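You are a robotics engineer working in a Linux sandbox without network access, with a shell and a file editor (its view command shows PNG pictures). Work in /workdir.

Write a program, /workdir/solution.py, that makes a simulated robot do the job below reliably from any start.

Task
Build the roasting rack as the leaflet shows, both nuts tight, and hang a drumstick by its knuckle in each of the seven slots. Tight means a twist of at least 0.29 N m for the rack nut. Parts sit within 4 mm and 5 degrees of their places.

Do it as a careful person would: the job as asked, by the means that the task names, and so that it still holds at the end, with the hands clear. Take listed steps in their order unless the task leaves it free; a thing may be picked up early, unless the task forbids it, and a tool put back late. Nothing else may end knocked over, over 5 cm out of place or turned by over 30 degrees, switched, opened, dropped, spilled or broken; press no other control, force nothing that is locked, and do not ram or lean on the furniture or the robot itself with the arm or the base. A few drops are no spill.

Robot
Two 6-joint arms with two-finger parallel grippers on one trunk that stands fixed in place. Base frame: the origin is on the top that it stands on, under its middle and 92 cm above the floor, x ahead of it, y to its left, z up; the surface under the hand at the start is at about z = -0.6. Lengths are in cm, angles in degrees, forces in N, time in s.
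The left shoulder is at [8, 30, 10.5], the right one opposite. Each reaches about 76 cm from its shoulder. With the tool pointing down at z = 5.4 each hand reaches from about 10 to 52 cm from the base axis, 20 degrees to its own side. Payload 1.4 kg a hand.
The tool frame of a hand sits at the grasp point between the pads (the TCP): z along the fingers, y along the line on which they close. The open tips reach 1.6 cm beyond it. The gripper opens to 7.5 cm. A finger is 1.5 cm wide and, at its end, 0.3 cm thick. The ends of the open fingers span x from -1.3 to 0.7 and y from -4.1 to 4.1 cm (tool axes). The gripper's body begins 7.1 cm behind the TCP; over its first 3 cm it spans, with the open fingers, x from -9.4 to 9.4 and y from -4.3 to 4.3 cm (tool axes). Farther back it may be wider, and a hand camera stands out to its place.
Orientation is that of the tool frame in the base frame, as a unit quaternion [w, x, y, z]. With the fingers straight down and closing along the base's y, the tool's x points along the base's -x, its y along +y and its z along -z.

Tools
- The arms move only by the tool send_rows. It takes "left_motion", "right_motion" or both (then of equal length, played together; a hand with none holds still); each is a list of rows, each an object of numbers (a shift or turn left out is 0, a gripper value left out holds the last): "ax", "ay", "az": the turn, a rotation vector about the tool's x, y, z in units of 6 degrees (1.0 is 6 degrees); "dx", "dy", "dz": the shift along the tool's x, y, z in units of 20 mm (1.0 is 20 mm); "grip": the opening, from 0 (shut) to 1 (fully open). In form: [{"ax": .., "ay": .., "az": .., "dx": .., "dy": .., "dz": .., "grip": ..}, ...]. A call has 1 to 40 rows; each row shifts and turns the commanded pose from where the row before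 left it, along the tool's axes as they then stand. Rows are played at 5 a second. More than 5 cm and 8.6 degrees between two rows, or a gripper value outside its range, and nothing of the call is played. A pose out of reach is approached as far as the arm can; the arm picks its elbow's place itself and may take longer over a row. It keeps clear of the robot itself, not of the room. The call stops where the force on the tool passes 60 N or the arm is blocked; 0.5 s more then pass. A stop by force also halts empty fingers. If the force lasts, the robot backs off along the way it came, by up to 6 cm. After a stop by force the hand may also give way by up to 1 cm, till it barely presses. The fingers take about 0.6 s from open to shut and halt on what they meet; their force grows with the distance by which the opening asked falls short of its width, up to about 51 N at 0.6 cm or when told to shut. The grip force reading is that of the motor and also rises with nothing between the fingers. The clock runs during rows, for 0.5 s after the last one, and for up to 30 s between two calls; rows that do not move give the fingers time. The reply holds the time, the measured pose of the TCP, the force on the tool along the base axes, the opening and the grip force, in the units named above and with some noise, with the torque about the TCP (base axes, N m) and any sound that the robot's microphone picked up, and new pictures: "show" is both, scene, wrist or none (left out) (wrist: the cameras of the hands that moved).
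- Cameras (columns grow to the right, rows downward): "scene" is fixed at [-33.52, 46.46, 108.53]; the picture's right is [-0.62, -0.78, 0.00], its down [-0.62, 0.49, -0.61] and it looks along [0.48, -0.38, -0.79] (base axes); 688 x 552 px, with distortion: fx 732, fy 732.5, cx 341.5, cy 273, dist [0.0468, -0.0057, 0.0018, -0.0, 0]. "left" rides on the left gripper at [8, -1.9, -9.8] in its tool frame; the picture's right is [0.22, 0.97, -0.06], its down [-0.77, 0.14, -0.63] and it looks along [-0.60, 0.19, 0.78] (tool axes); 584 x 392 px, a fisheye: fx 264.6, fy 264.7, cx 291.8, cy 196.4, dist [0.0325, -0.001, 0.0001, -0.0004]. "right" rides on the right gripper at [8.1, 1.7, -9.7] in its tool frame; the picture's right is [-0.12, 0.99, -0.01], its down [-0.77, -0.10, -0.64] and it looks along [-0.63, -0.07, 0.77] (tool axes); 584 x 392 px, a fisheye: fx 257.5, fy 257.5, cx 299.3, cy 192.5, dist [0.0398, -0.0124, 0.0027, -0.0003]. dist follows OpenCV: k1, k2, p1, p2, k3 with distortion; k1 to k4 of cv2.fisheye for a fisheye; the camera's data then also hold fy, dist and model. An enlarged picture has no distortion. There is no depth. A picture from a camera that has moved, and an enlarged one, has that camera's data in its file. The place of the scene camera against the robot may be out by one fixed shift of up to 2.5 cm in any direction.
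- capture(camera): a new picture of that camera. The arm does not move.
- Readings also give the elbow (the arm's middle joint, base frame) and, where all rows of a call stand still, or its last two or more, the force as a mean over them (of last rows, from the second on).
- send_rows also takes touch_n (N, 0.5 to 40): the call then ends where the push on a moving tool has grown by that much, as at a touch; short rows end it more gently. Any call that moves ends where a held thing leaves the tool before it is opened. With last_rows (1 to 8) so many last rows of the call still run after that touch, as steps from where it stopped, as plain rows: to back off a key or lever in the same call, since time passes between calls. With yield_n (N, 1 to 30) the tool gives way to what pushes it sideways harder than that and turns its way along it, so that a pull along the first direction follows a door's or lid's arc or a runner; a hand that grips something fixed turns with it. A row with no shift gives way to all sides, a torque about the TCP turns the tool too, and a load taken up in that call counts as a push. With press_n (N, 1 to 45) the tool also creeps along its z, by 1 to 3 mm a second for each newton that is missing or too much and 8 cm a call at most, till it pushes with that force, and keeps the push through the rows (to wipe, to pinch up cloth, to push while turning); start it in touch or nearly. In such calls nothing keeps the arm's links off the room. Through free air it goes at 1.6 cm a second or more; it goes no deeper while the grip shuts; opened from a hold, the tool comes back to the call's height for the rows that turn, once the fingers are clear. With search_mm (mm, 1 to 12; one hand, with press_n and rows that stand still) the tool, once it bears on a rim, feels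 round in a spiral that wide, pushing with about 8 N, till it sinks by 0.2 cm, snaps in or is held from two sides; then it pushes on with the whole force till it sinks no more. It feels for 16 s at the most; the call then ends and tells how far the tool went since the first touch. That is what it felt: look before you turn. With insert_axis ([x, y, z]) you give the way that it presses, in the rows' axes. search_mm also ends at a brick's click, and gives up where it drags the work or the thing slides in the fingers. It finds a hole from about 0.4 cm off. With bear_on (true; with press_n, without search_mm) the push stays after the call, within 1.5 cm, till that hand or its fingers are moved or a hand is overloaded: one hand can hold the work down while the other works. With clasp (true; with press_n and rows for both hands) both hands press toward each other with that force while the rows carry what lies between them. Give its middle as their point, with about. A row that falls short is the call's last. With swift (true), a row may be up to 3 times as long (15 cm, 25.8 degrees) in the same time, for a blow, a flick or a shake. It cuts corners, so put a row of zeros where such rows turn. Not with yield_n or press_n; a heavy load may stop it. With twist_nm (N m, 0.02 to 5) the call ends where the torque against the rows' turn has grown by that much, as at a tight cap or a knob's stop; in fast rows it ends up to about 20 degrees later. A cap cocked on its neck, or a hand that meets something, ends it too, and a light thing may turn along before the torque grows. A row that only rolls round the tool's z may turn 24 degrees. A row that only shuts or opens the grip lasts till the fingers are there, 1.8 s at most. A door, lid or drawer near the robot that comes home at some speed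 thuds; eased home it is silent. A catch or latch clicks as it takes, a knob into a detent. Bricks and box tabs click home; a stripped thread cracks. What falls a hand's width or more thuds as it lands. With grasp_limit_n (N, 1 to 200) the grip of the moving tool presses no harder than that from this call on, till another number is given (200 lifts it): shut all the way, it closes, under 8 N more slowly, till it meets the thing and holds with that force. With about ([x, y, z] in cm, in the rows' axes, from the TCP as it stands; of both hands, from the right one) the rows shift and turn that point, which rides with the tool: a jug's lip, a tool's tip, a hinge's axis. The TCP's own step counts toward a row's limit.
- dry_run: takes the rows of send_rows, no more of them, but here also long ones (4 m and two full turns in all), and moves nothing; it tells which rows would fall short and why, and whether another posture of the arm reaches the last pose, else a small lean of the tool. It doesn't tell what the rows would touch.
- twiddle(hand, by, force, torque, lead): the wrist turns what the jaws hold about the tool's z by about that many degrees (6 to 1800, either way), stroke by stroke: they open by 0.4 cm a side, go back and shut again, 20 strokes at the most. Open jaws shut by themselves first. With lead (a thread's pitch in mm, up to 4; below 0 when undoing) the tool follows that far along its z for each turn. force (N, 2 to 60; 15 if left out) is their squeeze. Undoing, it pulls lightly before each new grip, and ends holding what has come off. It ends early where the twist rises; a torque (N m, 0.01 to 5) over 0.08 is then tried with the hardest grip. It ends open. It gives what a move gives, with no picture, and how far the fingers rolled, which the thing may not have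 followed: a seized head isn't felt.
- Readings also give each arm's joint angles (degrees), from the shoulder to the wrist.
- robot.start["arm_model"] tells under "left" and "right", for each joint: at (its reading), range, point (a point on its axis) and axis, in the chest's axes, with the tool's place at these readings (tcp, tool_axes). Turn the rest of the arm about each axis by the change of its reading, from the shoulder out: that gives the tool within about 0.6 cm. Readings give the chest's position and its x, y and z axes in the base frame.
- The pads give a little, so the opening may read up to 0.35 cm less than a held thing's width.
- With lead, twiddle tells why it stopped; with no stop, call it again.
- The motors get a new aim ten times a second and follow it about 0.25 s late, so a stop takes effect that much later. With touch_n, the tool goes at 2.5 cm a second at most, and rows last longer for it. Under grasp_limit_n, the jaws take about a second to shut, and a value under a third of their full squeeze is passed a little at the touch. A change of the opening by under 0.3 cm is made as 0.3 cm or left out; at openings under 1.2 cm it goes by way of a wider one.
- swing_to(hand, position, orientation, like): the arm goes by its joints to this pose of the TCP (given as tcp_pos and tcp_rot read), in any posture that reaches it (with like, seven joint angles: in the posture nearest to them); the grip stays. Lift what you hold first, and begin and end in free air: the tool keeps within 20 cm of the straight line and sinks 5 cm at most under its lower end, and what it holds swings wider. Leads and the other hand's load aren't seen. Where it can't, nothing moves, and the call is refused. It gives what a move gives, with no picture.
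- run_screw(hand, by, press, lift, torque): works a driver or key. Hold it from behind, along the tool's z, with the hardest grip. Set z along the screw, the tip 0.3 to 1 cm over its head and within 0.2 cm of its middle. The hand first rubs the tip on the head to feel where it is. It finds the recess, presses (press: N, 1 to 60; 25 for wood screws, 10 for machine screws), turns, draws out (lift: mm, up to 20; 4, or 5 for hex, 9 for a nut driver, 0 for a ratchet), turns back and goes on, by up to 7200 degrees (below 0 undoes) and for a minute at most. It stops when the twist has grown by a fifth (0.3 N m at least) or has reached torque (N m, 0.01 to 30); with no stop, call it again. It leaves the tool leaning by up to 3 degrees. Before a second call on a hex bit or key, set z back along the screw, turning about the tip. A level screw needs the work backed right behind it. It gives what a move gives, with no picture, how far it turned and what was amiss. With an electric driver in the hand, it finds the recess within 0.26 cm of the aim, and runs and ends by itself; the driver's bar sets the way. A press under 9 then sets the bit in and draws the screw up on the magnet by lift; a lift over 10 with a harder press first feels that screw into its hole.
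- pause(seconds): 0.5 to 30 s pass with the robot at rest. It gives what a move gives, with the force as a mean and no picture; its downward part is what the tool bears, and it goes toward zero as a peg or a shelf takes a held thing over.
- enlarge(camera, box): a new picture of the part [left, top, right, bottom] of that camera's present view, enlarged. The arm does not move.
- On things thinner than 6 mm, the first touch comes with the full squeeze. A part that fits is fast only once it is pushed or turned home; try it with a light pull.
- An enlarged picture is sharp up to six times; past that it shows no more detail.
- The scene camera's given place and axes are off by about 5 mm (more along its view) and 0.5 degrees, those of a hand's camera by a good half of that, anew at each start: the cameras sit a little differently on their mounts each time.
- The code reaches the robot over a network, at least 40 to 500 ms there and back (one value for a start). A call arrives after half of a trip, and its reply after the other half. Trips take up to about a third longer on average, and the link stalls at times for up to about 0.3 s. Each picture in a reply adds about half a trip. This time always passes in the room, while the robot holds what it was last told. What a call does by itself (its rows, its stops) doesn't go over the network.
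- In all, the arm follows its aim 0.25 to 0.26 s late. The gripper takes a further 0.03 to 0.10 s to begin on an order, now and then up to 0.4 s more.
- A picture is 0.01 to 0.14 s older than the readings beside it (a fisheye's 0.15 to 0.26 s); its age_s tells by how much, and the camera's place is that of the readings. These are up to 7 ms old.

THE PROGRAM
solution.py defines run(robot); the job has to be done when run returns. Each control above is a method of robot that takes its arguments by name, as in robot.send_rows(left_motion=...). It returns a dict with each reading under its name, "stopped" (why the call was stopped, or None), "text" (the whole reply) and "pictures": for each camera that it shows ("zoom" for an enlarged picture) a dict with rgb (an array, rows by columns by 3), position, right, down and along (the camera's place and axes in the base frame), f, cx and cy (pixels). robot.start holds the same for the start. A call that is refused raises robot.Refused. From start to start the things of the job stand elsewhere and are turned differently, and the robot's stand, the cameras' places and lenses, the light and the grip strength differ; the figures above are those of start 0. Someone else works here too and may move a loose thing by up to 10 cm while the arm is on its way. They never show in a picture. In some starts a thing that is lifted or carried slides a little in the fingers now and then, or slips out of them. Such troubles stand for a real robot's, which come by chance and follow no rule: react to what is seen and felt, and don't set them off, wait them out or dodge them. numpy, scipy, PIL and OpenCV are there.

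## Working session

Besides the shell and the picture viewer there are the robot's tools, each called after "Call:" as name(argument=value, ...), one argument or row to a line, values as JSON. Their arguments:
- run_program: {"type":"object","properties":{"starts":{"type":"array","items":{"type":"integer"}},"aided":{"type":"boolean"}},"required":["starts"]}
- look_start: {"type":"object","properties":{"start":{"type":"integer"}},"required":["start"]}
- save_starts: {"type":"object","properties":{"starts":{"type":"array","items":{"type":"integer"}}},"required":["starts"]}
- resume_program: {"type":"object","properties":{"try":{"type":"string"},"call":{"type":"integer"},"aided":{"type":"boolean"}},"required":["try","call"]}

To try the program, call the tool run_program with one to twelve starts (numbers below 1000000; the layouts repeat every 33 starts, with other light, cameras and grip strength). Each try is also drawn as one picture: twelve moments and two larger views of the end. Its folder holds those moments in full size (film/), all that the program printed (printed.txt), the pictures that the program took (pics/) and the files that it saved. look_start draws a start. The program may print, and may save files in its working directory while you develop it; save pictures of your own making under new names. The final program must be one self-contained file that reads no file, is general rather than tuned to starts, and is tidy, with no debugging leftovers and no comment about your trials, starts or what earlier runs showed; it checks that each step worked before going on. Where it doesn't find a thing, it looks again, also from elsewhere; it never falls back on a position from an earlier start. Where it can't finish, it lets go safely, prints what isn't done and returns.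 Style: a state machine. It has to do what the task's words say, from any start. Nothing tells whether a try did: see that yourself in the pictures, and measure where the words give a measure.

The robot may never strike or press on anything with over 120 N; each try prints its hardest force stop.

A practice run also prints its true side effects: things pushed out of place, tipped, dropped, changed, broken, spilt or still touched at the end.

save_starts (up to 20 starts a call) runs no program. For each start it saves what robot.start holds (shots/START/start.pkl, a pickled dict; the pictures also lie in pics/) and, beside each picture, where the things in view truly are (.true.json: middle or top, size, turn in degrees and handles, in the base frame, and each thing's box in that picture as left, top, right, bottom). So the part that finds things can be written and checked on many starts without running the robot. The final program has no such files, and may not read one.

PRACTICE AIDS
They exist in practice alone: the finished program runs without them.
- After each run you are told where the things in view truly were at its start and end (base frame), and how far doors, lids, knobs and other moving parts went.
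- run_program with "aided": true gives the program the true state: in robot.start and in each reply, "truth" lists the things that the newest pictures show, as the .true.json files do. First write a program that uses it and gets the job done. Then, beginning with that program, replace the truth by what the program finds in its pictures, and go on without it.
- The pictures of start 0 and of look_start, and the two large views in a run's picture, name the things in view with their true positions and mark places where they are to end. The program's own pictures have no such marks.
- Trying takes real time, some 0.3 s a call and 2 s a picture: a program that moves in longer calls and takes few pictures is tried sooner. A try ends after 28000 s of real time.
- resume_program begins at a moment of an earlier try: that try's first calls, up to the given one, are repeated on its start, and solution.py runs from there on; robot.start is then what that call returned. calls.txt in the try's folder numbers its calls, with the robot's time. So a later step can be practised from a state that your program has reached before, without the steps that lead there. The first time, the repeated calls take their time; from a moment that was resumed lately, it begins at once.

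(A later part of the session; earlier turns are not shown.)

Call:
run_program(
  starts=[147,150,151,152,155,156,157,159,162,164],
)

```text
start 147: the program ran to its end; ended at 2379 s after 1396 calls; force stops 0; side effects: none; picture: runs/041_start147/film.png
truly, at the start (base frame, cm): drip tray middle [21.3, -17.6, 1.1], turned -95.0 degrees; rack post middle [35.6, -6.9, 8.3], turned 85.0 degrees; rack post middle [33.5, -31.1, 8.3], turned 85.0 degrees; slotted rail middle [42.2, -19.8, 1.8], turned 90.0 degrees; chicken drumstick middle [20.9, 7.3, 2.1], turned 175.0 degrees; chicken drumstick middle [28.1, 6.6, 2.1], turned 175.0 degrees; chicken drumstick middle [35.3, 5.9, 2.1], turned 175.0 degrees; chicken drumstick middle [15.2, -42.4, 2.0], turned -6.0 degrees; chicken drumstick middle [22.4, -43.2, 2.0], turned -6.0 degrees; chicken drumstick middle [29.7, -43.9, 2.0], turned -6.0 degrees; chicken drumstick middle [36.9, -44.6, 2.0], turned -6.0 degrees; rack nut middle [34.1, -14.2, 1.2], turned -122.0 degrees; rack nut middle [32.7, -18.7, 1.2], turned 170.0 degrees; rack parts board middle [39.3, -19.4, 1.0], turned -95.0 degrees; kettle switch middle [35.3, 25.1, 3.3], turned to 0.0 degrees (shut 0.0, open 14.0); kettle middle [45.1, 26.5, 10.9], turned -96.0 degrees
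truly, at the end (base frame, cm): drip tray middle [21.4, -17.8, 1.1], turned -95.0 degrees; rack post middle [22.6, -5.1, 7.8], turned 174.0 degrees; slotted rail middle [21.4, -17.9, 14.3], turned -96.0 degrees; chicken drumstick middle [19.0, -20.7, 9.6], turned 125.0 degrees; chicken drumstick middle [20.3, -8.5, 9.6], turned -137.0 degrees; chicken drumstick middle [23.8, -12.0, 9.6], turned 99.0 degrees; chicken drumstick middle [19.9, -14.7, 9.6], turned 99.0 degrees; chicken drumstick middle [22.8, -24.2, 9.6], turned 72.0 degrees; chicken drumstick middle [18.1, -26.9, 9.6], turned 70.0 degrees; chicken drumstick middle [23.4, -18.1, 9.6], turned 99.0 degrees; rack nut middle [22.5, -5.1, 15.4], turned -128.0 degrees; rack nut middle [20.2, -30.6, 15.4], turned 64.0 degrees; kettle lid middle [45.5, 29.3, 21.0], turned to -0.0 degrees (shut 0.0, open 82.0); kettle switch middle [35.3, 25.1, 3.3], turned to 0.0 degrees (shut 0.0, open 14.0); kettle middle [45.1, 26.5, 10.9], turned -96.0 degrees; long chicken board middle [24.9, -46.4, -0.1], turned -102.0 degrees
truly, parts that move: kettle switch turns from 0 (shut) to 14 (open) degrees: 0 at the start, 0 to 0 on the way, 0 at the end; kettle lid turns from 0 (shut) to 82 (open) degrees: -0 at the start, -0 to -0 on the way, -0 at the end; top left unit drawer slides from 0 (shut) to 475 (open) mm: 0 at the start, 0 to 0 on the way, 0 at the end; front left burner knob turns from 0 (shut) to 180 (open) degrees: 0 at the start, 0 to 0 on the way, 0 at the end
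lay_rail: the rail has moved
reseat_drumstick: the drumstick is not where it was
Not done: 1 of 7 drumstick(s)

start 150: the program ran to its end; ended at 2027 s after 1109 calls; force stops 0; side effects: none; picture: runs/041_start150/film.png
truly, at the start (base frame, cm): drip tray middle [19.2, -4.7, 1.2], turned -92.0 degrees; rack post middle [36.1, 3.7, 8.1], turned 76.0 degrees; rack post middle [34.3, -17.1, 8.1], turned 177.0 degrees; slotted rail middle [43.5, -5.8, 1.8], turned 87.0 degrees; chicken drumstick middle [18.8, 18.3, 2.2], turned 179.0 degrees; chicken drumstick middle [26.0, 20.5, 2.2], turned -7.0 degrees; chicken drumstick middle [34.6, 18.5, 2.2], turned 9.0 degrees; chicken drumstick middle [18.7, -31.0, 2.1], turned -7.0 degrees; chicken drumstick middle [25.8, -31.9, 2.1], turned -7.0 degrees; chicken drumstick middle [32.9, -32.7, 2.1], turned -7.0 degrees; chicken drumstick middle [40.0, -33.7, 2.0], turned -7.0 degrees; rack nut middle [37.5, -1.3, 1.3], turned 142.0 degrees; rack nut middle [37.0, -8.5, 1.3], turned -41.0 degrees; long chicken board middle [28.6, -31.9, 0.0], turned -85.0 degrees; short chicken board middle [25.9, 19.3, 0.1], turned -92.0 degrees; kettle switch middle [33.9, 38.8, 3.4], turned to 0.0 degrees (shut 0.0, open 14.0)
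truly, at the end (base frame, cm): drip tray middle [19.5, -5.0, 1.2], turned -93.0 degrees; rack post middle [20.2, 7.3, 7.7], turned -6.0 degrees; rack post middle [18.8, -17.3, 7.7], turned 174.0 degrees; slotted rail middle [19.5, -4.9, 13.9], turned -94.0 degrees; chicken drumstick middle [21.2, -4.9, 9.4], turned 90.0 degrees; chicken drumstick middle [21.6, 1.0, 9.4], turned 78.0 degrees; chicken drumstick middle [18.2, 4.1, 9.4], turned 72.0 degrees; chicken drumstick middle [16.9, -13.4, 9.4], turned 131.0 degrees; chicken drumstick middle [17.5, -7.8, 9.4], turned 161.0 degrees; chicken drumstick middle [17.9, -1.7, 9.4], turned 148.0 degrees; chicken drumstick middle [20.9, -10.9, 9.4], turned 131.0 degrees; rack nut middle [18.8, -17.3, 15.0], turned 176.0 degrees; rack nut middle [20.2, 7.3, 15.0], turned 20.0 degrees; kettle lid middle [43.8, 43.7, 21.1], turned to -0.0 degrees (shut 0.0, open 82.0); kettle switch middle [33.9, 38.8, 3.4], turned to 0.0 degrees (shut 0.0, open 14.0); kettle middle [43.7, 40.9, 11.0], turned -92.0 degrees
truly, parts that move: kettle switch turns from 0 (shut) to 14 (open) degrees: 0 at the start, 0 to 0 on the way, 0 at the end; kettle lid turns from 0 (shut) to 82 (open) degrees: -0 at the start, -0 to -0 on the way, -0 at the end; front left burner knob turns from 0 (shut) to 180 (open) degrees: 0 at the start, 0 to 0 on the way, 0 at the end; top left unit drawer slides from 0 (shut) to 475 (open) mm: 0 at the start, 0 to 0 on the way, 0 at the end; back left burner knob turns from 0 (shut) to 180 (open) degrees: 0 at the start, 0 to 0 on the way, 0 at the end
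lay_rail: the tray is not where it was
hang_drumstick: stopped in row 12 (right hand): the held thing left the tool; the commanded pose is now the measured one
hang_drumstick: the rail is not where it was
Done: the rack is built and loaded.

start 151: the program ran to its end; ended at 2136 s after 1216 calls; force stops 0; side effects: none; picture: runs/041_start151/film.png
truly, at the start (base frame, cm): drip tray middle [28.2, -9.1, 0.9], turned -81.0 degrees; rack post middle [40.1, 4.7, 7.4], turned 96.0 degrees; rack post middle [42.5, -17.2, 7.4], turned 96.0 degrees; slotted rail middle [48.7, -5.9, 1.5], turned 94.0 degrees; chicken drumstick middle [21.6, 16.5, 1.8], turned -176.0 degrees; chicken drumstick middle [26.5, 17.6, 1.8], turned -1.0 degrees; chicken drumstick middle [34.6, 17.2, 1.8], turned 7.0 degrees; chicken drumstick middle [27.8, -34.0, 1.8], turned -179.0 degrees; chicken drumstick middle [34.9, -34.7, 1.8], turned -164.0 degrees; chicken drumstick middle [42.9, -34.1, 1.8], turned 2.0 degrees; chicken drumstick middle [49.4, -33.0, 1.8], turned -153.0 degrees; rack nut middle [42.1, -2.8, 1.0], turned -101.0 degrees; rack nut middle [40.4, -11.9, 1.0], turned -134.0 degrees; long chicken board middle [39.5, -33.5, -0.2], turned -84.0 degrees; kettle switch middle [31.9, 36.3, 3.2], turned to 0.0 degrees (shut 0.0, open 14.0); short chicken board middle [26.5, 16.5, -0.2], turned -83.0 degrees
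truly, at the end (base frame, cm): drip tray middle [28.2, -9.2, 0.9], turned -82.0 degrees; rack post middle [26.6, 2.2, 7.0], turned 5.0 degrees; rack post middle [29.9, -20.7, 7.0], turned 97.0 degrees; slotted rail middle [28.2, -9.1, 12.9], turned -81.0 degrees; chicken drumstick middle [30.0, -8.9, 8.6], turned 84.0 degrees; chicken drumstick middle [26.0, -6.7, 8.6], turned 84.0 degrees; chicken drumstick middle [25.3, -1.2, 8.6], turned 84.0 degrees; chicken drumstick middle [30.6, -14.4, 8.6], turned 114.0 degrees; chicken drumstick middle [29.3, -3.4, 8.6], turned 144.0 degrees; chicken drumstick middle [27.4, -17.7, 8.6], turned 114.0 degrees; chicken drumstick middle [27.0, -12.1, 8.6], turned 114.0 degrees; rack nut middle [26.6, 2.2, 13.8], turned 156.0 degrees; rack nut middle [29.9, -20.7, 13.8], turned 68.0 degrees; kettle lid middle [40.8, 42.8, 20.9], turned to -0.0 degrees (shut 0.0, open 82.0); kettle switch middle [31.9, 36.3, 3.2], turned to 0.0 degrees (shut 0.0, open 14.0); kettle middle [41.1, 40.0, 10.8], turned -82.0 degrees
truly, parts that move: kettle switch turns from 0 (shut) to 14 (open) degrees: 0 at the start, 0 to 0 on the way, 0 at the end; kettle lid turns from 0 (shut) to 82 (open) degrees: -0 at the start, -0 to -0 on the way, -0 at the end; front left burner knob turns from 0 (shut) to 180 (open) degrees: 0 at the start, 0 to 0 on the way, 0 at the end; top left unit drawer slides from 0 (shut) to 475 (open) mm: 0 at the start, 0 to 0 on the way, 0 at the end
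fit_nut: the fingers have missed the nut
fit_nut: the nut is not where it was
hang_drumstick: the drumstick is not where it was
Done: the rack is built and loaded.

start 152: the program ran to its end; ended at 1446 s after 1028 calls; force stops 0; side effects: none; picture: runs/041_start152/film.png
truly, at the start (base frame, cm): drip tray middle [25.1, -8.7, 1.2], turned -81.0 degrees; rack post middle [39.0, 2.7, 8.0], turned 104.0 degrees; rack post middle [38.9, -15.6, 8.0], turned 9.0 degrees; slotted rail middle [46.4, -6.6, 1.9], turned -94.0 degrees; chicken drumstick middle [19.9, 15.6, 2.2], turned 15.0 degrees; chicken drumstick middle [26.7, 17.5, 2.2], turned 0.0 degrees; chicken drumstick middle [33.7, 19.2, 2.2], turned -14.0 degrees; chicken drumstick middle [24.9, -33.2, 2.2], turned 157.0 degrees; chicken drumstick middle [30.2, -31.9, 2.2], turned 170.0 degrees; chicken drumstick middle [38.6, -30.6, 2.2], turned -164.0 degrees; chicken drumstick middle [47.0, -30.0, 2.2], turned -163.0 degrees; rack nut middle [40.2, -0.5, 1.4], turned -143.0 degrees; rack nut middle [37.8, -12.3, 1.4], turned -34.0 degrees; long chicken board middle [35.0, -32.5, 0.2], turned -84.0 degrees; short chicken board middle [25.8, 17.4, 0.2], turned -88.0 degrees; kettle switch middle [30.6, 37.4, 3.6], turned to 0.0 degrees (shut 0.0, open 14.0)
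truly, at the end (base frame, cm): drip tray middle [24.7, -8.8, 1.2], turned -83.0 degrees; rack post middle [23.2, 3.1, 7.6], turned 95.0 degrees; slotted rail middle [24.8, -8.9, 13.7], turned -83.0 degrees; chicken drumstick middle [25.8, -3.0, 9.3], turned 112.0 degrees; chicken drumstick middle [22.5, -6.3, 9.3], turned 85.0 degrees; chicken drumstick middle [21.9, -0.5, 9.3], turned 77.0 degrees; chicken drumstick middle [27.3, -14.3, 9.3], turned 112.0 degrees; chicken drumstick middle [26.4, -8.6, 9.3], turned -98.0 degrees; chicken drumstick middle [23.2, -11.9, 9.3], turned 117.0 degrees; chicken drumstick middle [23.7, -17.9, 9.3], turned 112.0 degrees; rack nut middle [23.2, 3.1, 14.7], turned -167.0 degrees; rack nut middle [26.2, -20.8, 14.7], turned 21.0 degrees; kettle lid middle [39.7, 43.5, 21.2], turned to -0.0 degrees (shut 0.0, open 82.0); kettle switch middle [30.6, 37.4, 3.6], turned to 0.0 degrees (shut 0.0, open 14.0); kettle middle [39.9, 40.7, 11.1], turned -84.0 degrees; front left burner knob middle [28.7, -54.0, 0.5], turned to 0.0 degrees (shut 0.0, open 180.0)
truly, parts that move: kettle switch turns from 0 (shut) to 14 (open) degrees: 0 at the start, 0 to 0 on the way, 0 at the end; kettle lid turns from 0 (shut) to 82 (open) degrees: -0 at the start, -0 to -0 on the way, -0 at the end; front left burner knob turns from 0 (shut) to 180 (open) degrees: 0 at the start, 0 to 0 on the way, 0 at the end; dial turns from 0 (shut) to 355 (open) degrees: 0 at the start, 0 to 0 on the way, 0 at the end; top left unit drawer slides from 0 (shut) to 475 (open) mm: 0 at the start, 0 to 0 on the way, 0 at the end
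fit_nut: the nut is not where it was
reseat_drumstick: the fingers have missed the knuckle
Done: the rack is built and loaded.

start 155: the program ran to its end; ended at 1738 s after 1073 calls; force stops 0; side effects: none; picture: runs/041_start155/film.png
truly, at the start (base frame, cm): drip tray middle [20.7, -2.2, 1.3], turned -82.0 degrees; rack post middle [35.7, 14.7, 8.6], turned 10.0 degrees; rack post middle [37.1, -9.7, 8.6], turned 106.0 degrees; slotted rail middle [44.9, 0.5, 2.0], turned 89.0 degrees; chicken drumstick middle [18.3, 23.3, 2.2], turned -170.0 degrees; chicken drumstick middle [25.8, 24.6, 2.2], turned -170.0 degrees; chicken drumstick middle [33.4, 26.0, 2.2], turned -170.0 degrees; chicken drumstick middle [23.7, -26.4, 2.3], turned 8.0 degrees; chicken drumstick middle [30.6, -25.5, 2.3], turned 8.0 degrees; chicken drumstick middle [37.5, -24.5, 2.3], turned 8.0 degrees; chicken drumstick middle [44.4, -23.6, 2.3], turned 8.0 degrees; rack nut middle [35.9, 2.1, 1.5], turned -34.0 degrees; rack nut middle [38.1, -4.8, 1.5], turned 113.0 degrees; long chicken board middle [33.1, -26.7, 0.1], turned -82.0 degrees; short chicken board middle [25.8, 24.7, 0.1], turned -80.0 degrees; kettle middle [36.3, 47.5, 11.1], turned -82.0 degrees
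truly, at the end (base frame, cm): drip tray middle [21.7, -2.6, 1.3], turned -84.0 degrees; rack post middle [20.4, 10.4, 8.2], turned -87.0 degrees; rack post middle [22.9, -15.6, 8.2], turned 93.0 degrees; slotted rail middle [21.6, -2.5, 14.8], turned -85.0 degrees; chicken drumstick middle [23.0, 3.9, 10.0], turned -126.0 degrees; chicken drumstick middle [19.5, 0.4, 10.0], turned 58.0 degrees; chicken drumstick middle [18.5, 6.8, 10.0], turned -133.0 degrees; chicken drumstick middle [20.2, -12.1, 10.0], turned 84.0 degrees; chicken drumstick middle [19.7, -5.8, 10.0], turned 95.0 degrees; chicken drumstick middle [24.0, -8.6, 10.0], turned 81.0 degrees; chicken drumstick middle [23.4, -2.3, 10.0], turned 110.0 degrees; rack nut middle [22.9, -15.6, 15.9], turned 1.0 degrees; rack nut middle [20.3, 10.4, 15.9], turned -102.0 degrees; kettle lid middle [35.9, 50.3, 21.2], turned to -0.0 degrees (shut 0.0, open 82.0); kettle switch middle [27.0, 43.8, 3.5], turned to 0.0 degrees (shut 0.0, open 14.0); kettle middle [36.3, 47.5, 11.1], turned -82.0 degrees
truly, parts that move: front left burner knob turns from 0 (shut) to 180 (open) degrees: 0 at the start, 0 to 0 on the way, 0 at the end; kettle switch turns from 0 (shut) to 14 (open) degrees: 0 at the start, 0 to 0 on the way, 0 at the end; kettle lid turns from 0 (shut) to 82 (open) degrees: -0 at the start, -0 to -0 on the way, -0 at the end; back left burner knob turns from 0 (shut) to 180 (open) degrees: 0 at the start, 0 to 0 on the way, 0 at the end
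Done: the rack is built and loaded.

start 156: the program ran to its end; ended at 2450 s after 1358 calls; force stops 0; side effects: none; picture: runs/041_start156/film.png
truly, at the start (base frame, cm): drip tray middle [28.2, -21.2, 0.5], turned -80.0 degrees; rack post middle [39.0, -7.2, 7.3], turned 102.0 degrees; rack post middle [45.7, -28.5, 7.3], turned 110.0 degrees; slotted rail middle [48.6, -17.1, 1.2], turned 105.0 degrees; chicken drumstick middle [22.7, 1.3, 1.5], turned 16.0 degrees; chicken drumstick middle [30.6, 3.8, 1.5], turned 19.0 degrees; chicken drumstick middle [37.2, 3.7, 1.5], turned 22.0 degrees; chicken drumstick middle [29.5, -44.8, 1.6], turned -170.0 degrees; chicken drumstick middle [37.6, -44.1, 1.6], turned -149.0 degrees; chicken drumstick middle [47.1, -43.3, 1.6], turned -171.0 degrees; chicken drumstick middle [53.8, -39.9, 1.6], turned 5.0 degrees; rack nut middle [40.1, -11.1, 0.7], turned 107.0 degrees; rack nut middle [42.9, -21.1, 0.7], turned -155.0 degrees; rack parts board middle [45.8, -17.4, 0.4], turned -78.0 degrees; long chicken board middle [42.3, -43.3, -0.5], turned -81.0 degrees; kettle lid middle [40.0, 31.2, 20.5], turned to -0.0 degrees (shut 0.0, open 82.0)
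truly, at the end (base frame, cm): drip tray middle [28.3, -21.3, 0.5], turned -80.0 degrees; rack post middle [30.3, -33.1, 6.9], turned 99.0 degrees; slotted rail middle [28.2, -21.3, 13.0], turned -80.0 degrees; chicken drumstick middle [24.6, -13.2, 8.6], turned 77.0 degrees; chicken drumstick middle [26.9, -24.6, 8.6], turned -82.0 degrees; chicken drumstick middle [25.8, -18.8, 8.6], turned 102.0 degrees; chicken drumstick middle [31.3, -26.6, 8.6], turned -65.0 degrees; chicken drumstick middle [29.9, -21.0, 8.6], turned 55.0 degrees; chicken drumstick middle [27.8, -30.2, 8.6], turned 115.0 degrees; chicken drumstick middle [29.0, -15.4, 8.6], turned 85.0 degrees; rack nut middle [26.1, -9.4, 14.0], turned 41.0 degrees; rack nut middle [30.3, -33.1, 14.0], turned 80.0 degrees; kettle lid middle [40.0, 31.2, 20.5], turned to -0.0 degrees (shut 0.0, open 82.0); kettle middle [40.5, 28.4, 10.4], turned -80.0 degrees; kettle switch middle [31.4, 24.4, 2.9], turned to 0.0 degrees (shut 0.0, open 14.0); kettle base middle [39.9, 31.5, 0.2], turned -80.0 degrees
truly, parts that move: kettle lid turns from 0 (shut) to 82 (open) degrees: -0 at the start, -0 to -0 on the way, -0 at the end; kettle switch turns from 0 (shut) to 14 (open) degrees: 0 at the start, 0 to 0 on the way, 0 at the end; front left burner knob turns from 0 (shut) to 180 (open) degrees: 0 at the start, 0 to 0 on the way, 0 at the end
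lay_rail: the rail has moved
Done: the rack is built and loaded.

start 157: the program ran to its end; ended at 2129 s after 1286 calls; force stops 0; side effects: none; picture: runs/041_start157/film.png
truly, at the start (base frame, cm): drip tray middle [19.5, -4.8, 1.0], turned -98.0 degrees; rack post middle [37.3, 6.3, 7.5], turned -179.0 degrees; rack post middle [37.0, -15.7, 7.5], turned 89.0 degrees; slotted rail middle [44.9, -5.2, 1.6], turned -95.0 degrees; chicken drumstick middle [19.3, 20.2, 1.9], turned 173.0 degrees; chicken drumstick middle [27.0, 19.3, 1.9], turned 173.0 degrees; chicken drumstick middle [34.7, 18.4, 1.9], turned 173.0 degrees; chicken drumstick middle [17.2, -27.2, 2.0], turned 156.0 degrees; chicken drumstick middle [23.4, -29.5, 2.0], turned -38.0 degrees; chicken drumstick middle [30.1, -31.6, 2.0], turned 169.0 degrees; chicken drumstick middle [38.5, -29.8, 2.0], turned -177.0 degrees; rack nut middle [36.5, 3.0, 1.1], turned 162.0 degrees; rack nut middle [37.5, -10.7, 1.1], turned 115.0 degrees; long chicken board middle [27.7, -30.0, 0.0], turned -96.0 degrees; short chicken board middle [27.0, 19.4, -0.1], turned -97.0 degrees; kettle switch middle [35.5, 38.8, 3.3], turned to 0.0 degrees (shut 0.0, open 14.0)
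truly, at the end (base frame, cm): drip tray middle [19.5, -4.8, 1.0], turned -98.0 degrees; rack post middle [21.2, 6.7, 7.1], turned 80.0 degrees; slotted rail middle [19.5, -4.9, 13.0], turned -99.0 degrees; chicken drumstick middle [22.2, 0.5, 8.7], turned 68.0 degrees; chicken drumstick middle [18.8, 3.6, 8.7], turned 66.0 degrees; chicken drumstick middle [18.3, -1.9, 8.7], turned 57.0 degrees; chicken drumstick middle [21.2, -5.1, 8.7], turned 81.0 degrees; chicken drumstick middle [16.5, -13.0, 8.7], turned 139.0 degrees; chicken drumstick middle [20.3, -10.5, 8.7], turned 119.0 degrees; chicken drumstick middle [17.5, -7.2, 8.7], turned 120.0 degrees; rack nut middle [21.2, 6.7, 13.9], turned -57.0 degrees; rack nut middle [17.8, -16.3, 13.9], turned -103.0 degrees; kettle lid middle [45.5, 43.5, 21.0], turned to -0.0 degrees (shut 0.0, open 82.0); kettle switch middle [35.5, 38.8, 3.3], turned to 0.0 degrees (shut 0.0, open 14.0); front left burner knob middle [19.3, -51.1, 0.3], turned to 0.0 degrees (shut 0.0, open 180.0); kettle middle [45.3, 40.7, 10.9], turned -93.0 degrees
truly, parts that move: kettle switch turns from 0 (shut) to 14 (open) degrees: 0 at the start, 0 to 0 on the way, 0 at the end; kettle lid turns from 0 (shut) to 82 (open) degrees: -0 at the start, -0 to -0 on the way, -0 at the end; front left burner knob turns from 0 (shut) to 180 (open) degrees: 0 at the start, 0 to 0 on the way, 0 at the end
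Done: the rack is built and loaded.

start 159: the program ran to its end; ended at 1680 s after 1023 calls; force stops 0; side effects: none; picture: runs/041_start159/film.png
truly, at the start (base frame, cm): drip tray middle [24.5, -4.1, 1.4], turned -100.0 degrees; rack post middle [44.9, 7.7, 8.7], turned 79.0 degrees; rack post middle [35.9, -17.2, 8.7], turned 72.0 degrees; slotted rail middle [47.6, -8.7, 2.1], turned 80.0 degrees; chicken drumstick middle [26.7, 22.8, 2.5], turned -11.0 degrees; chicken drumstick middle [34.4, 18.1, 2.5], turned 178.0 degrees; chicken drumstick middle [41.2, 19.9, 2.5], turned -14.0 degrees; chicken drumstick middle [19.8, -28.9, 2.4], turned -8.0 degrees; chicken drumstick middle [26.7, -29.8, 2.4], turned -8.0 degrees; chicken drumstick middle [33.5, -30.8, 2.4], turned -8.0 degrees; chicken drumstick middle [40.4, -31.7, 2.4], turned -8.0 degrees; rack nut middle [40.0, -2.4, 1.6], turned 103.0 degrees; rack nut middle [40.2, -8.9, 1.6], turned -142.0 degrees; kettle switch middle [41.9, 37.9, 3.6], turned to 0.0 degrees (shut 0.0, open 14.0); long chicken board middle [30.3, -31.7, 0.2], turned -93.0 degrees; kettle middle [51.8, 39.0, 11.2], turned -98.0 degrees
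truly, at the end (base frame, cm): drip tray middle [24.5, -4.0, 1.4], turned -101.0 degrees; rack post middle [26.9, 8.7, 8.3], turned -12.0 degrees; slotted rail middle [24.5, -4.0, 14.8], turned -101.0 degrees; chicken drumstick middle [27.6, 1.7, 10.1], turned 77.0 degrees; chicken drumstick middle [24.5, 5.4, 10.1], turned 68.0 degrees; chicken drumstick middle [23.2, -0.5, 10.1], turned 76.0 degrees; chicken drumstick middle [20.7, -12.7, 10.0], turned 94.0 degrees; chicken drumstick middle [22.1, -6.7, 10.0], turned 94.0 degrees; chicken drumstick middle [26.4, -4.4, 10.0], turned 94.0 degrees; chicken drumstick middle [25.2, -10.4, 10.1], turned 106.0 degrees; rack nut middle [26.9, 8.7, 15.9], turned 115.0 degrees; rack nut middle [22.2, -16.8, 15.9], turned 176.0 degrees; kettle lid middle [52.2, 41.7, 21.3], turned to -0.0 degrees (shut 0.0, open 82.0); front left burner knob middle [18.6, -50.5, 0.6], turned to 0.0 degrees (shut 0.0, open 180.0); kettle switch middle [41.9, 37.9, 3.6], turned to 0.0 degrees (shut 0.0, open 14.0); long chicken board middle [30.3, -31.7, 0.2], turned -93.0 degrees
truly, parts that move: kettle switch turns from 0 (shut) to 14 (open) degrees: 0 at the start, 0 to 0 on the way, 0 at the end; kettle lid turns from 0 (shut) to 82 (open) degrees: -0 at the start, -0 to -0 on the way, -0 at the end; front left burner knob turns from 0 (shut) to 180 (open) degrees: 0 at the start, 0 to 0 on the way, 0 at the end; top left unit drawer slides from 0 (shut) to 475 (open) mm: 0 at the start, 0 to 0 on the way, 0 at the end; back left burner knob turns from 0 (shut) to 180 (open) degrees: 0 at the start, 0 to 0 on the way, 0 at the end
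Done: the rack is built and loaded.

start 162: the program ran to its end; ended at 1760 s after 942 calls; force stops 0; side effects: none; picture: runs/041_start162/film.png
truly, at the start (base frame, cm): drip tray middle [26.1, -2.1, 1.3], turned -93.0 degrees; rack post middle [39.3, 12.2, 8.4], turned 91.0 degrees; rack post middle [39.3, -9.5, 8.4], turned 84.0 degrees; slotted rail middle [47.3, 0.1, 2.0], turned -79.0 degrees; chicken drumstick middle [23.1, 24.6, 2.2], turned 177.0 degrees; chicken drumstick middle [30.8, 24.2, 2.2], turned 177.0 degrees; chicken drumstick middle [38.4, 23.9, 2.2], turned 177.0 degrees; chicken drumstick middle [20.6, -27.6, 2.2], turned -2.0 degrees; chicken drumstick middle [28.2, -27.9, 2.2], turned -2.0 degrees; chicken drumstick middle [35.9, -28.1, 2.2], turned -2.0 degrees; chicken drumstick middle [43.5, -28.5, 2.0], turned -2.0 degrees; rack nut middle [37.7, 3.6, 1.5], turned 164.0 degrees; rack nut middle [37.9, -2.6, 1.5], turned 145.0 degrees; short chicken board middle [30.8, 24.3, 0.1], turned -93.0 degrees; long chicken board middle [30.8, -27.7, 0.1], turned -79.0 degrees; kettle switch middle [37.4, 43.3, 3.5], turned to 0.0 degrees (shut 0.0, open 14.0)
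truly, at the end (base frame, cm): drip tray middle [26.0, -2.3, 1.3], turned -94.0 degrees; rack post middle [26.9, 10.2, 8.0], turned -7.0 degrees; rack post middle [25.1, -14.9, 8.0], turned 84.0 degrees; slotted rail middle [25.9, -2.2, 14.4], turned -94.0 degrees; chicken drumstick middle [24.6, 7.0, 9.7], turned 60.0 degrees; chicken drumstick middle [23.9, 1.0, 9.7], turned 69.0 degrees; chicken drumstick middle [28.2, 3.7, 9.7], turned 101.0 degrees; chicken drumstick middle [23.6, -5.1, 9.7], turned 131.0 degrees; chicken drumstick middle [23.2, -11.1, 9.7], turned 121.0 degrees; chicken drumstick middle [27.7, -2.4, 9.7], turned 86.0 degrees; chicken drumstick middle [27.2, -8.4, 9.7], turned 101.0 degrees; rack nut middle [25.1, -14.9, 15.4], turned 138.0 degrees; rack nut middle [26.9, 10.3, 15.4], turned 92.0 degrees; kettle lid middle [47.4, 48.1, 21.2], turned to -0.0 degrees (shut 0.0, open 82.0); kettle switch middle [37.4, 43.3, 3.5], turned to 0.0 degrees (shut 0.0, open 14.0); front left burner knob middle [22.5, -46.9, 0.5], turned to 0.0 degrees (shut 0.0, open 180.0)
truly, parts that move: kettle switch turns from 0 (shut) to 14 (open) degrees: 0 at the start, 0 to 0 on the way, 0 at the end; front left burner knob turns from 0 (shut) to 180 (open) degrees: 0 at the start, 0 to 0 on the way, 0 at the end; kettle lid turns from 0 (shut) to 82 (open) degrees: -0 at the start, -0 to -0 on the way, -0 at the end; back left burner knob turns from 0 (shut) to 180 (open) degrees: 0 at the start, 0 to 0 on the way, 0 at the end; dial turns from 0 (shut) to 355 (open) degrees: 0 at the start, 0 to 0 on the way, 0 at the end
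Done: the rack is built and loaded.

start 164: the program ran to its end; ended at 2091 s after 1202 calls; force stops 0; side effects: none; picture: runs/041_start164/film.png
truly, at the start (base frame, cm): drip tray middle [21.5, -32.5, 1.0], turned -97.0 degrees; rack post middle [34.6, -22.6, 8.1], turned 92.0 degrees; rack post middle [35.4, -46.6, 8.1], turned 92.0 degrees; slotted rail middle [43.2, -34.7, 1.7], turned -101.0 degrees; chicken drumstick middle [22.2, -6.5, 2.0], turned -3.0 degrees; chicken drumstick middle [28.3, -6.8, 2.0], turned -4.0 degrees; chicken drumstick middle [35.8, -5.6, 2.0], turned -33.0 degrees; chicken drumstick middle [17.8, -58.8, 1.9], turned 2.0 degrees; chicken drumstick middle [25.1, -58.5, 1.9], turned 2.0 degrees; chicken drumstick middle [32.3, -58.2, 1.9], turned 2.0 degrees; chicken drumstick middle [39.6, -58.0, 1.9], turned 2.0 degrees; rack nut middle [34.9, -29.7, 1.2], turned -180.0 degrees; rack nut middle [34.6, -33.8, 1.2], turned 43.0 degrees; rack parts board middle [39.7, -34.4, 0.9], turned -88.0 degrees; kettle lid middle [45.7, 16.3, 20.9], turned to -0.0 degrees (shut 0.0, open 82.0); kettle middle [45.4, 13.5, 10.8], turned -95.0 degrees
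truly, at the end (base frame, cm): drip tray middle [21.5, -32.6, 1.0], turned -97.0 degrees; rack post middle [20.0, -45.1, 7.7], turned 81.0 degrees; rack post middle [22.9, -20.0, 7.7], turned 82.0 degrees; slotted rail middle [21.5, -32.6, 14.1], turned -97.0 degrees; chicken drumstick middle [20.4, -23.2, 9.4], turned 31.0 degrees; chicken drumstick middle [24.2, -26.8, 9.5], turned -82.0 degrees; chicken drumstick middle [23.2, -32.7, 9.5], turned -109.0 degrees; chicken drumstick middle [19.6, -29.3, 9.4], turned 88.0 degrees; chicken drumstick middle [18.2, -41.4, 9.4], turned 98.0 degrees; chicken drumstick middle [19.0, -35.3, 9.4], turned 73.0 degrees; chicken drumstick middle [22.6, -38.9, 9.5], turned 98.0 degrees; rack nut middle [19.9, -45.1, 15.2], turned 39.0 degrees; kettle lid middle [45.7, 16.3, 20.9], turned to -0.0 degrees (shut 0.0, open 82.0); kettle middle [45.4, 13.5, 10.8], turned -95.0 degrees; kettle switch middle [35.6, 12.0, 3.2], turned to 0.0 degrees (shut 0.0, open 14.0); long chicken board middle [31.0, -58.9, -0.2], turned -86.0 degrees
truly, parts that move: kettle lid turns from 0 (shut) to 82 (open) degrees: -0 at the start, -0 to -0 on the way, -0 at the end; kettle switch turns from 0 (shut) to 14 (open) degrees: 0 at the start, 0 to 0 on the way, 0 at the end; front left burner knob turns from 0 (shut) to 180 (open) degrees: 0 at the start, 0 to 0 on the way, 0 at the end; back left burner knob turns from 0 (shut) to 180 (open) degrees: 0 at the start, 0 to 0 on the way, 0 at the end; top left unit drawer slides from 0 (shut) to 475 (open) mm: 0 at the start, 0 to 0 on the way, 0 at the end
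fit_nut: the fingers have missed the nut
Done: the rack is built and loaded.
```

```bash
cd /workdir; sort -n /tmp/mem.log | tail -2; cat tru.py; python tru.py <<'E'
147 22.5 -5.1 20.2 -30.6 19.0 -20.7 20.3 -8.5 23.8 -12.0 19.9 -14.7 22.8 -24.2 18.1 -26.9 23.4 -18.1
150 20.2 7.3 18.8 -17.3 21.2 -4.9 21.6 1.0 18.2 4.1 16.9 -13.4 17.5 -7.8 17.9 -1.7 20.9 -10.9
151 26.6 2.2 29.9 -20.7 30.0 -8.9 26.0 -6.7 25.3 -1.2 30.6 -14.4 29.3 -3.4 27.4 -17.7 27.0 -12.1
152 23.2 3.1 26.2 -20.8 25.8 -3.0 22.5 -6.3 21.9 -0.5 27.3 -14.3 26.4 -8.6 23.2 -11.9 23.7 -17.9
155 20.3 10.4 22.9 -15.6 23.0 3.9 19.5 0.4 18.5 6.8 20.2 -12.1 19.7 -5.8 24.0 -8.6 23.4 -2.3
156 26.1 -9.4 30.3 -33.1 24.6 -13.2 26.9 -24.6 25.8 -18.8 31.3 -26.6 29.9 -21.0 27.8 -30.2 29.0 -15.4
157 21.2 6.7 17.8 -16.3 22.2 0.5 18.8 3.6 18.3 -1.9 21.2 -5.1 16.5 -13.0 20.3 -10.5 17.5 -7.2
159 26.9 8.7 22.2 -16.8 27.6 1.7 24.5 5.4 23.2 -0.5 20.7 -12.7 22.1 -6.7 26.4 -4.4 25.2 -10.4
162 26.9 10.3 25.1 -14.9 24.6 7.0 23.9 1.0 28.2 3.7 23.6 -5.1 23.2 -11.1 27.7 -2.4 27.2 -8.4
164 22.9 -20.0 19.9 -45.1 20.4 -23.2 24.2 -26.8 23.2 -32.7 19.6 -29.3 18.2 -41.4 19.0 -35.3 22.6 -38.9
E
grep -E "STATE (reseat|check|finish|recover|search)|TROUBLE|slant|reheld|hung" runs/041_start147/out.txt | grep -v upright | tail -80 | cut -c1-170
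```

```text
bash: line 19: setsid: command not found
# true end offsets: nuts a,b (x,y), then drumstick middles
import numpy as np,sys
np.set_printoptions(precision=2,suppress=True,linewidth=200)
def show(name,d):
    d=np.array(d,float).reshape(-1,2); a,b=d[:2]
    if a[1]<b[1]: a,b=b,a
    L=np.linalg.norm(b-a); s=L/24.2; ex=(b-a)/L; ey=np.array([-ex[1],ex[0]]); r=(d[2:]-(a+b)/2)@np.c_[ex,ey]
    r=r[np.lexsort((r[:,0],r[:,1]>0))]
    nom=np.array([(5.8*(k-1.5),-1.9) for k in range(4)]+[(5.8*(k-1),1.9) for k in range(3)])*s
    print(name,'s %.2f'%s,'out',(r-nom)[:,1]*np.sign(nom[:,1]),'along',(r-nom)[:,0])
if __name__=='__main__':
  for l in sys.stdin:
    v=l.replace(',',' ').split()
    if v: show(v[0],v[1:])
147 s 1.06 out [-0.12 -0.28  0.07  0.41 -0.1   0.05  0.  ] along [-0.01  0.06 -0.02  0.1   0.09  0.06  0.06]
150 s 1.02 out [-0.12 -0.15 -0.1   0.18 -0.18 -0.24 -0.2 ] along [-0.15 -0.25 -0.04 -0.32 -0.2  -0.2  -0.09]
151 s 0.96 out [-0.04  0.05 -0.17  0.23  0.06 -0.03 -0.23] along [-0.07 -0.07 -0.13 -0.08 -0.1  -0.1  -0.11]
152 s 1.00 out [-0.15 -0.03 -0.02  0.23 -0.07 -0.17  0.01] along [ 0.03  0.08 -0.05  0.2   0.11 -0.04 -0.04]
155 s 1.08 out [ 0.1  -0.26  0.16  0.29 -0.01 -0.23 -0.26] along [-0.27 -0.06 -0.14 -0.08 -0.07 -0.12 -0.05]
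156 s 0.99 out [ 0.25  0.05 -0.03  0.07 -0.08 -0.17  0.23] along [0.1  0.05 0.19 0.09 0.15 0.05 0.04]
157 s 0.96 out [ 0.1  -0.21 -0.2  -0.06  0.07 -0.1  -0.2 ] along [ 0.15  0.09 -0.12  0.19 -0.07  0.05 -0.05]
159 s 1.07 out [-0.27 -0.06 -0.11  0.18 -0.08 -0.15 -0.25] along [ 0.04 -0.14 -0.06 -0.12  0.01  0.01 -0.09]
162 s 1.04 out [ 0.08  0.35  0.21  0.18 -0.22 -0.28 -0.35] along [-0.09 -0.11 -0.06 -0.11 -0.09 -0.02 -0.06]
164 s 1.04 out [ 0.12  0.19  0.07  0.14  0.11 -0.18 -0.04] along [-0.08  0.02 -0.01  0.08  0.02 -0.06  0.1 ]
[772] STATE check
[817] STATE check
[860] STATE check
[936] hung (-2.9, -1) [ 0.07 -2.03  0.18]
[970] hung (2.9, -1) [ 0.   -1.69  0.  ]
[1006] hung (-8.7, -1) [-0.15 -1.69  0.12]
[1068] hung (8.7, -1) [-0.11 -1.93  0.14]
[1108] hung (0.0, 1) [0.1  1.88 0.1 ]
[1142] hung (5.8, 1) [-0.09  1.81  0.13]
[1182] hung (-5.8, 1) [0.16 2.16 0.  ]
[1182] STATE check
[1195] slant (2.9, -1) [-0.03 -0.08] [-0.95 -0.54] 0.64 0.17
[1195] slant (-5.8, 1) [ 0.02 -0.08] [-0.34 -0.32] 0.73 0.11
[1195] slant (-8.7, -1) [-0.04  0.  ] [ 0.3  -0.35] 0.79 0.04
[1195] slant (0.0, 1) [ 0.   -0.09] [-1.42 -1.06] 0.64 0.21
[1195] slant (5.8, 1) [-0.05  0.05] [-0.32  0.55] 0.67 0.12
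[1195] slant (8.7, -1) [-0.01 -0.42] [0.18 0.05] 0.74 0.43
[1195] slant (-2.9, -1) [-0.01  0.2 ] [ 0.31 -0.5 ] 0.76 0.19
[1195] STATE reseat_drumstick
[1207] TROUBLE reseat_drumstick the drumstick is not where it was
[1207] STATE recover
[1208] STATE check
[1221] slant (2.9, -1) [-0.04 -0.1 ] [-0.48 -0.17] 0.69 0.14
[1221] slant (-5.8, 1) [ 0.01 -0.17] [-0.62 -0.48] 0.77 0.22
[1221] slant (-8.7, -1) [-0.01 -0.03] [ 0.09 -0.06] 0.82 0.05
[1221] slant (0.0, 1) [ 0.   -0.14] [0.15 0.14] 0.84 0.14
[1221] slant (5.8, 1) [-0.08  0.  ] [-0.68 -0.4 ] 0.76 0.14
[1221] slant (8.7, -1) [-0.05 -0.41] [ 0.49 -0.08] 0.71 0.42
[1221] slant (-2.9, -1) [-0.01  0.2 ] [ 0.6  -0.21] 0.78 0.19
[1221] STATE reseat_drumstick
[1240] reheld 0.05 4.50 tip 0.24 [ 0.23 -0.    1.36] at [ 0.01 -1.96  0.2 ]
[1243] STATE check
[1256] slant (2.9, -1) [-0.   -0.08] [-0.1  -0.31] 0.66 0.11
[1256] slant (-5.8, 1) [ 0.04 -0.18] [-1.21 -0.61] 0.78 0.24
[1256] slant (-8.7, -1) [ 0.06 -0.03] [ 0.06 -0.16] 0.75 0.08
[1256] slant (0.0, 1) [ 0.03 -0.13] [-0.04  0.61] 0.70 0.14
[1256] slant (5.8, 1) [-0.02  0.05] [ 0.18 -0.19] 0.70 0.05
[1256] slant (8.7, -1) [ 0.   -0.46] [ 1.74 -0.51] 0.66 0.53
[1256] slant (-2.9, -1) [0.05 0.19] [0.13 0.16] 0.69 0.20
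[1256] STATE reseat_drumstick
[1276] reheld 0.05 5.10 tip 0.14 [ 0.27 -0.    1.26] at [-0.01 -1.85  0.28]
[1279] STATE check
[1292] slant (2.9, -1) [ 0.04 -0.08] [ 0.05 -0.75] 0.72 0.16
[1292] slant (-5.8, 1) [ 0.02 -0.16] [ 0.67 -0.8 ] 0.75 0.24
[1292] slant (-8.7, -1) [-0.01 -0.05] [ 0.1  -0.19] 0.78 0.07
[1292] slant (0.0, 1) [ 0.   -0.11] [-1.23  2.68] 0.79 0.25
[1292] slant (5.8, 1) [-0.03 -0.03] [-0.66 -0.38] 0.75 0.11
[1292] slant (8.7, -1) [-0.01 -0.34] [ 0.95 -0.5 ] 0.74 0.40
[1292] slant (-2.9, -1) [-0.    0.19] [ 0.39 -0.47] 0.72 0.18
[1292] STATE reseat_drumstick
[1312] reheld 0.05 4.70 tip 0.27 [0.32 0.   1.38] at [ 0.02 -1.86  0.18]
[1315] STATE check
[1328] slant (2.9, -1) [-0.03 -0.09] [-0.15 -0.62] 0.72 0.16
[1328] slant (-5.8, 1) [ 0.04 -0.11] [0.02 0.76] 0.83 0.12
[1328] slant (-8.7, -1) [ 0.03 -0.04] [-0.24 -0.03] 0.79 0.05
[1328] slant (0.0, 1) [-0.02 -0.13] [-3.07 -3.42] 0.76 0.50
[1328] slant (5.8, 1) [-0.01  0.08] [-0.15 -0.59] 0.76 0.08
[1328] slant (8.7, -1) [ 0.01 -0.34] [ 0.49 -0.35] 0.69 0.38
[1328] slant (-2.9, -1) [0.02 0.21] [ 0.07 -0.48] 0.81 0.21
[1328] STATE reseat_drumstick
[1344] reheld -0.25 5.20 tip 0.30 [ 0.38 -0.    1.34] at [0.01 1.92 0.15]
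[1347] STATE check
[1360] slant (2.9, -1) [-0.11 -0.08] [-0.41 -0.91] 0.74 0.22
[1360] slant (-5.8, 1) [-0.01 -0.12] [-1.39 -0.83] 0.73 0.23
[1360] slant (-8.7, -1) [-0.02 -0.  ] [-0.08 -0.51] 0.81 0.06
[1360] slant (0.0, 1) [-0.06  0.32] [ 0.12 -1.2 ] 0.85 0.33
[1360] slant (5.8, 1) [-0.12  0.04] [-0.36 -0.99] 0.69 0.15
[1360] slant (8.7, -1) [-0.1  -0.34] [ 0.99 -1.11] 0.73 0.44
[1360] slant (-2.9, -1) [-0.04  0.21] [ 0.11 -0.58] 0.80 0.22
[1360] STATE reseat_drumstick
[1379] reheld -0.18 3.40 tip 0.33 [0.32 0.   1.43] at [0.09 1.91 0.29]
[1382] STATE check
[1395] slant (2.9, -1) [-0.05 -0.14] [-0.62 -0.91] 0.69 0.24
[1395] slant (-5.8, 1) [-0.   -0.12] [-1.4 -0.7] 0.79 0.22
[1395] slant (-8.7, -1) [-0.03  0.  ] [ 0.04 -0.58] 0.77 0.05
[1395] slant (0.0, 1) [-0.05  0.02] [-2.38 -1.04] 0.81 0.26
[1395] slant (5.8, 1) [-0.03  0.03] [ 0.98 -1.03] 0.67 0.12
[1395] slant (8.7, -1) [ 0.08 -0.39] [-0.03 -0.65] 0.78 0.44
[1395] slant (-2.9, -1) [0.   0.19] [-0.34 -0.48] 0.81 0.19
[1395] STATE finish
```

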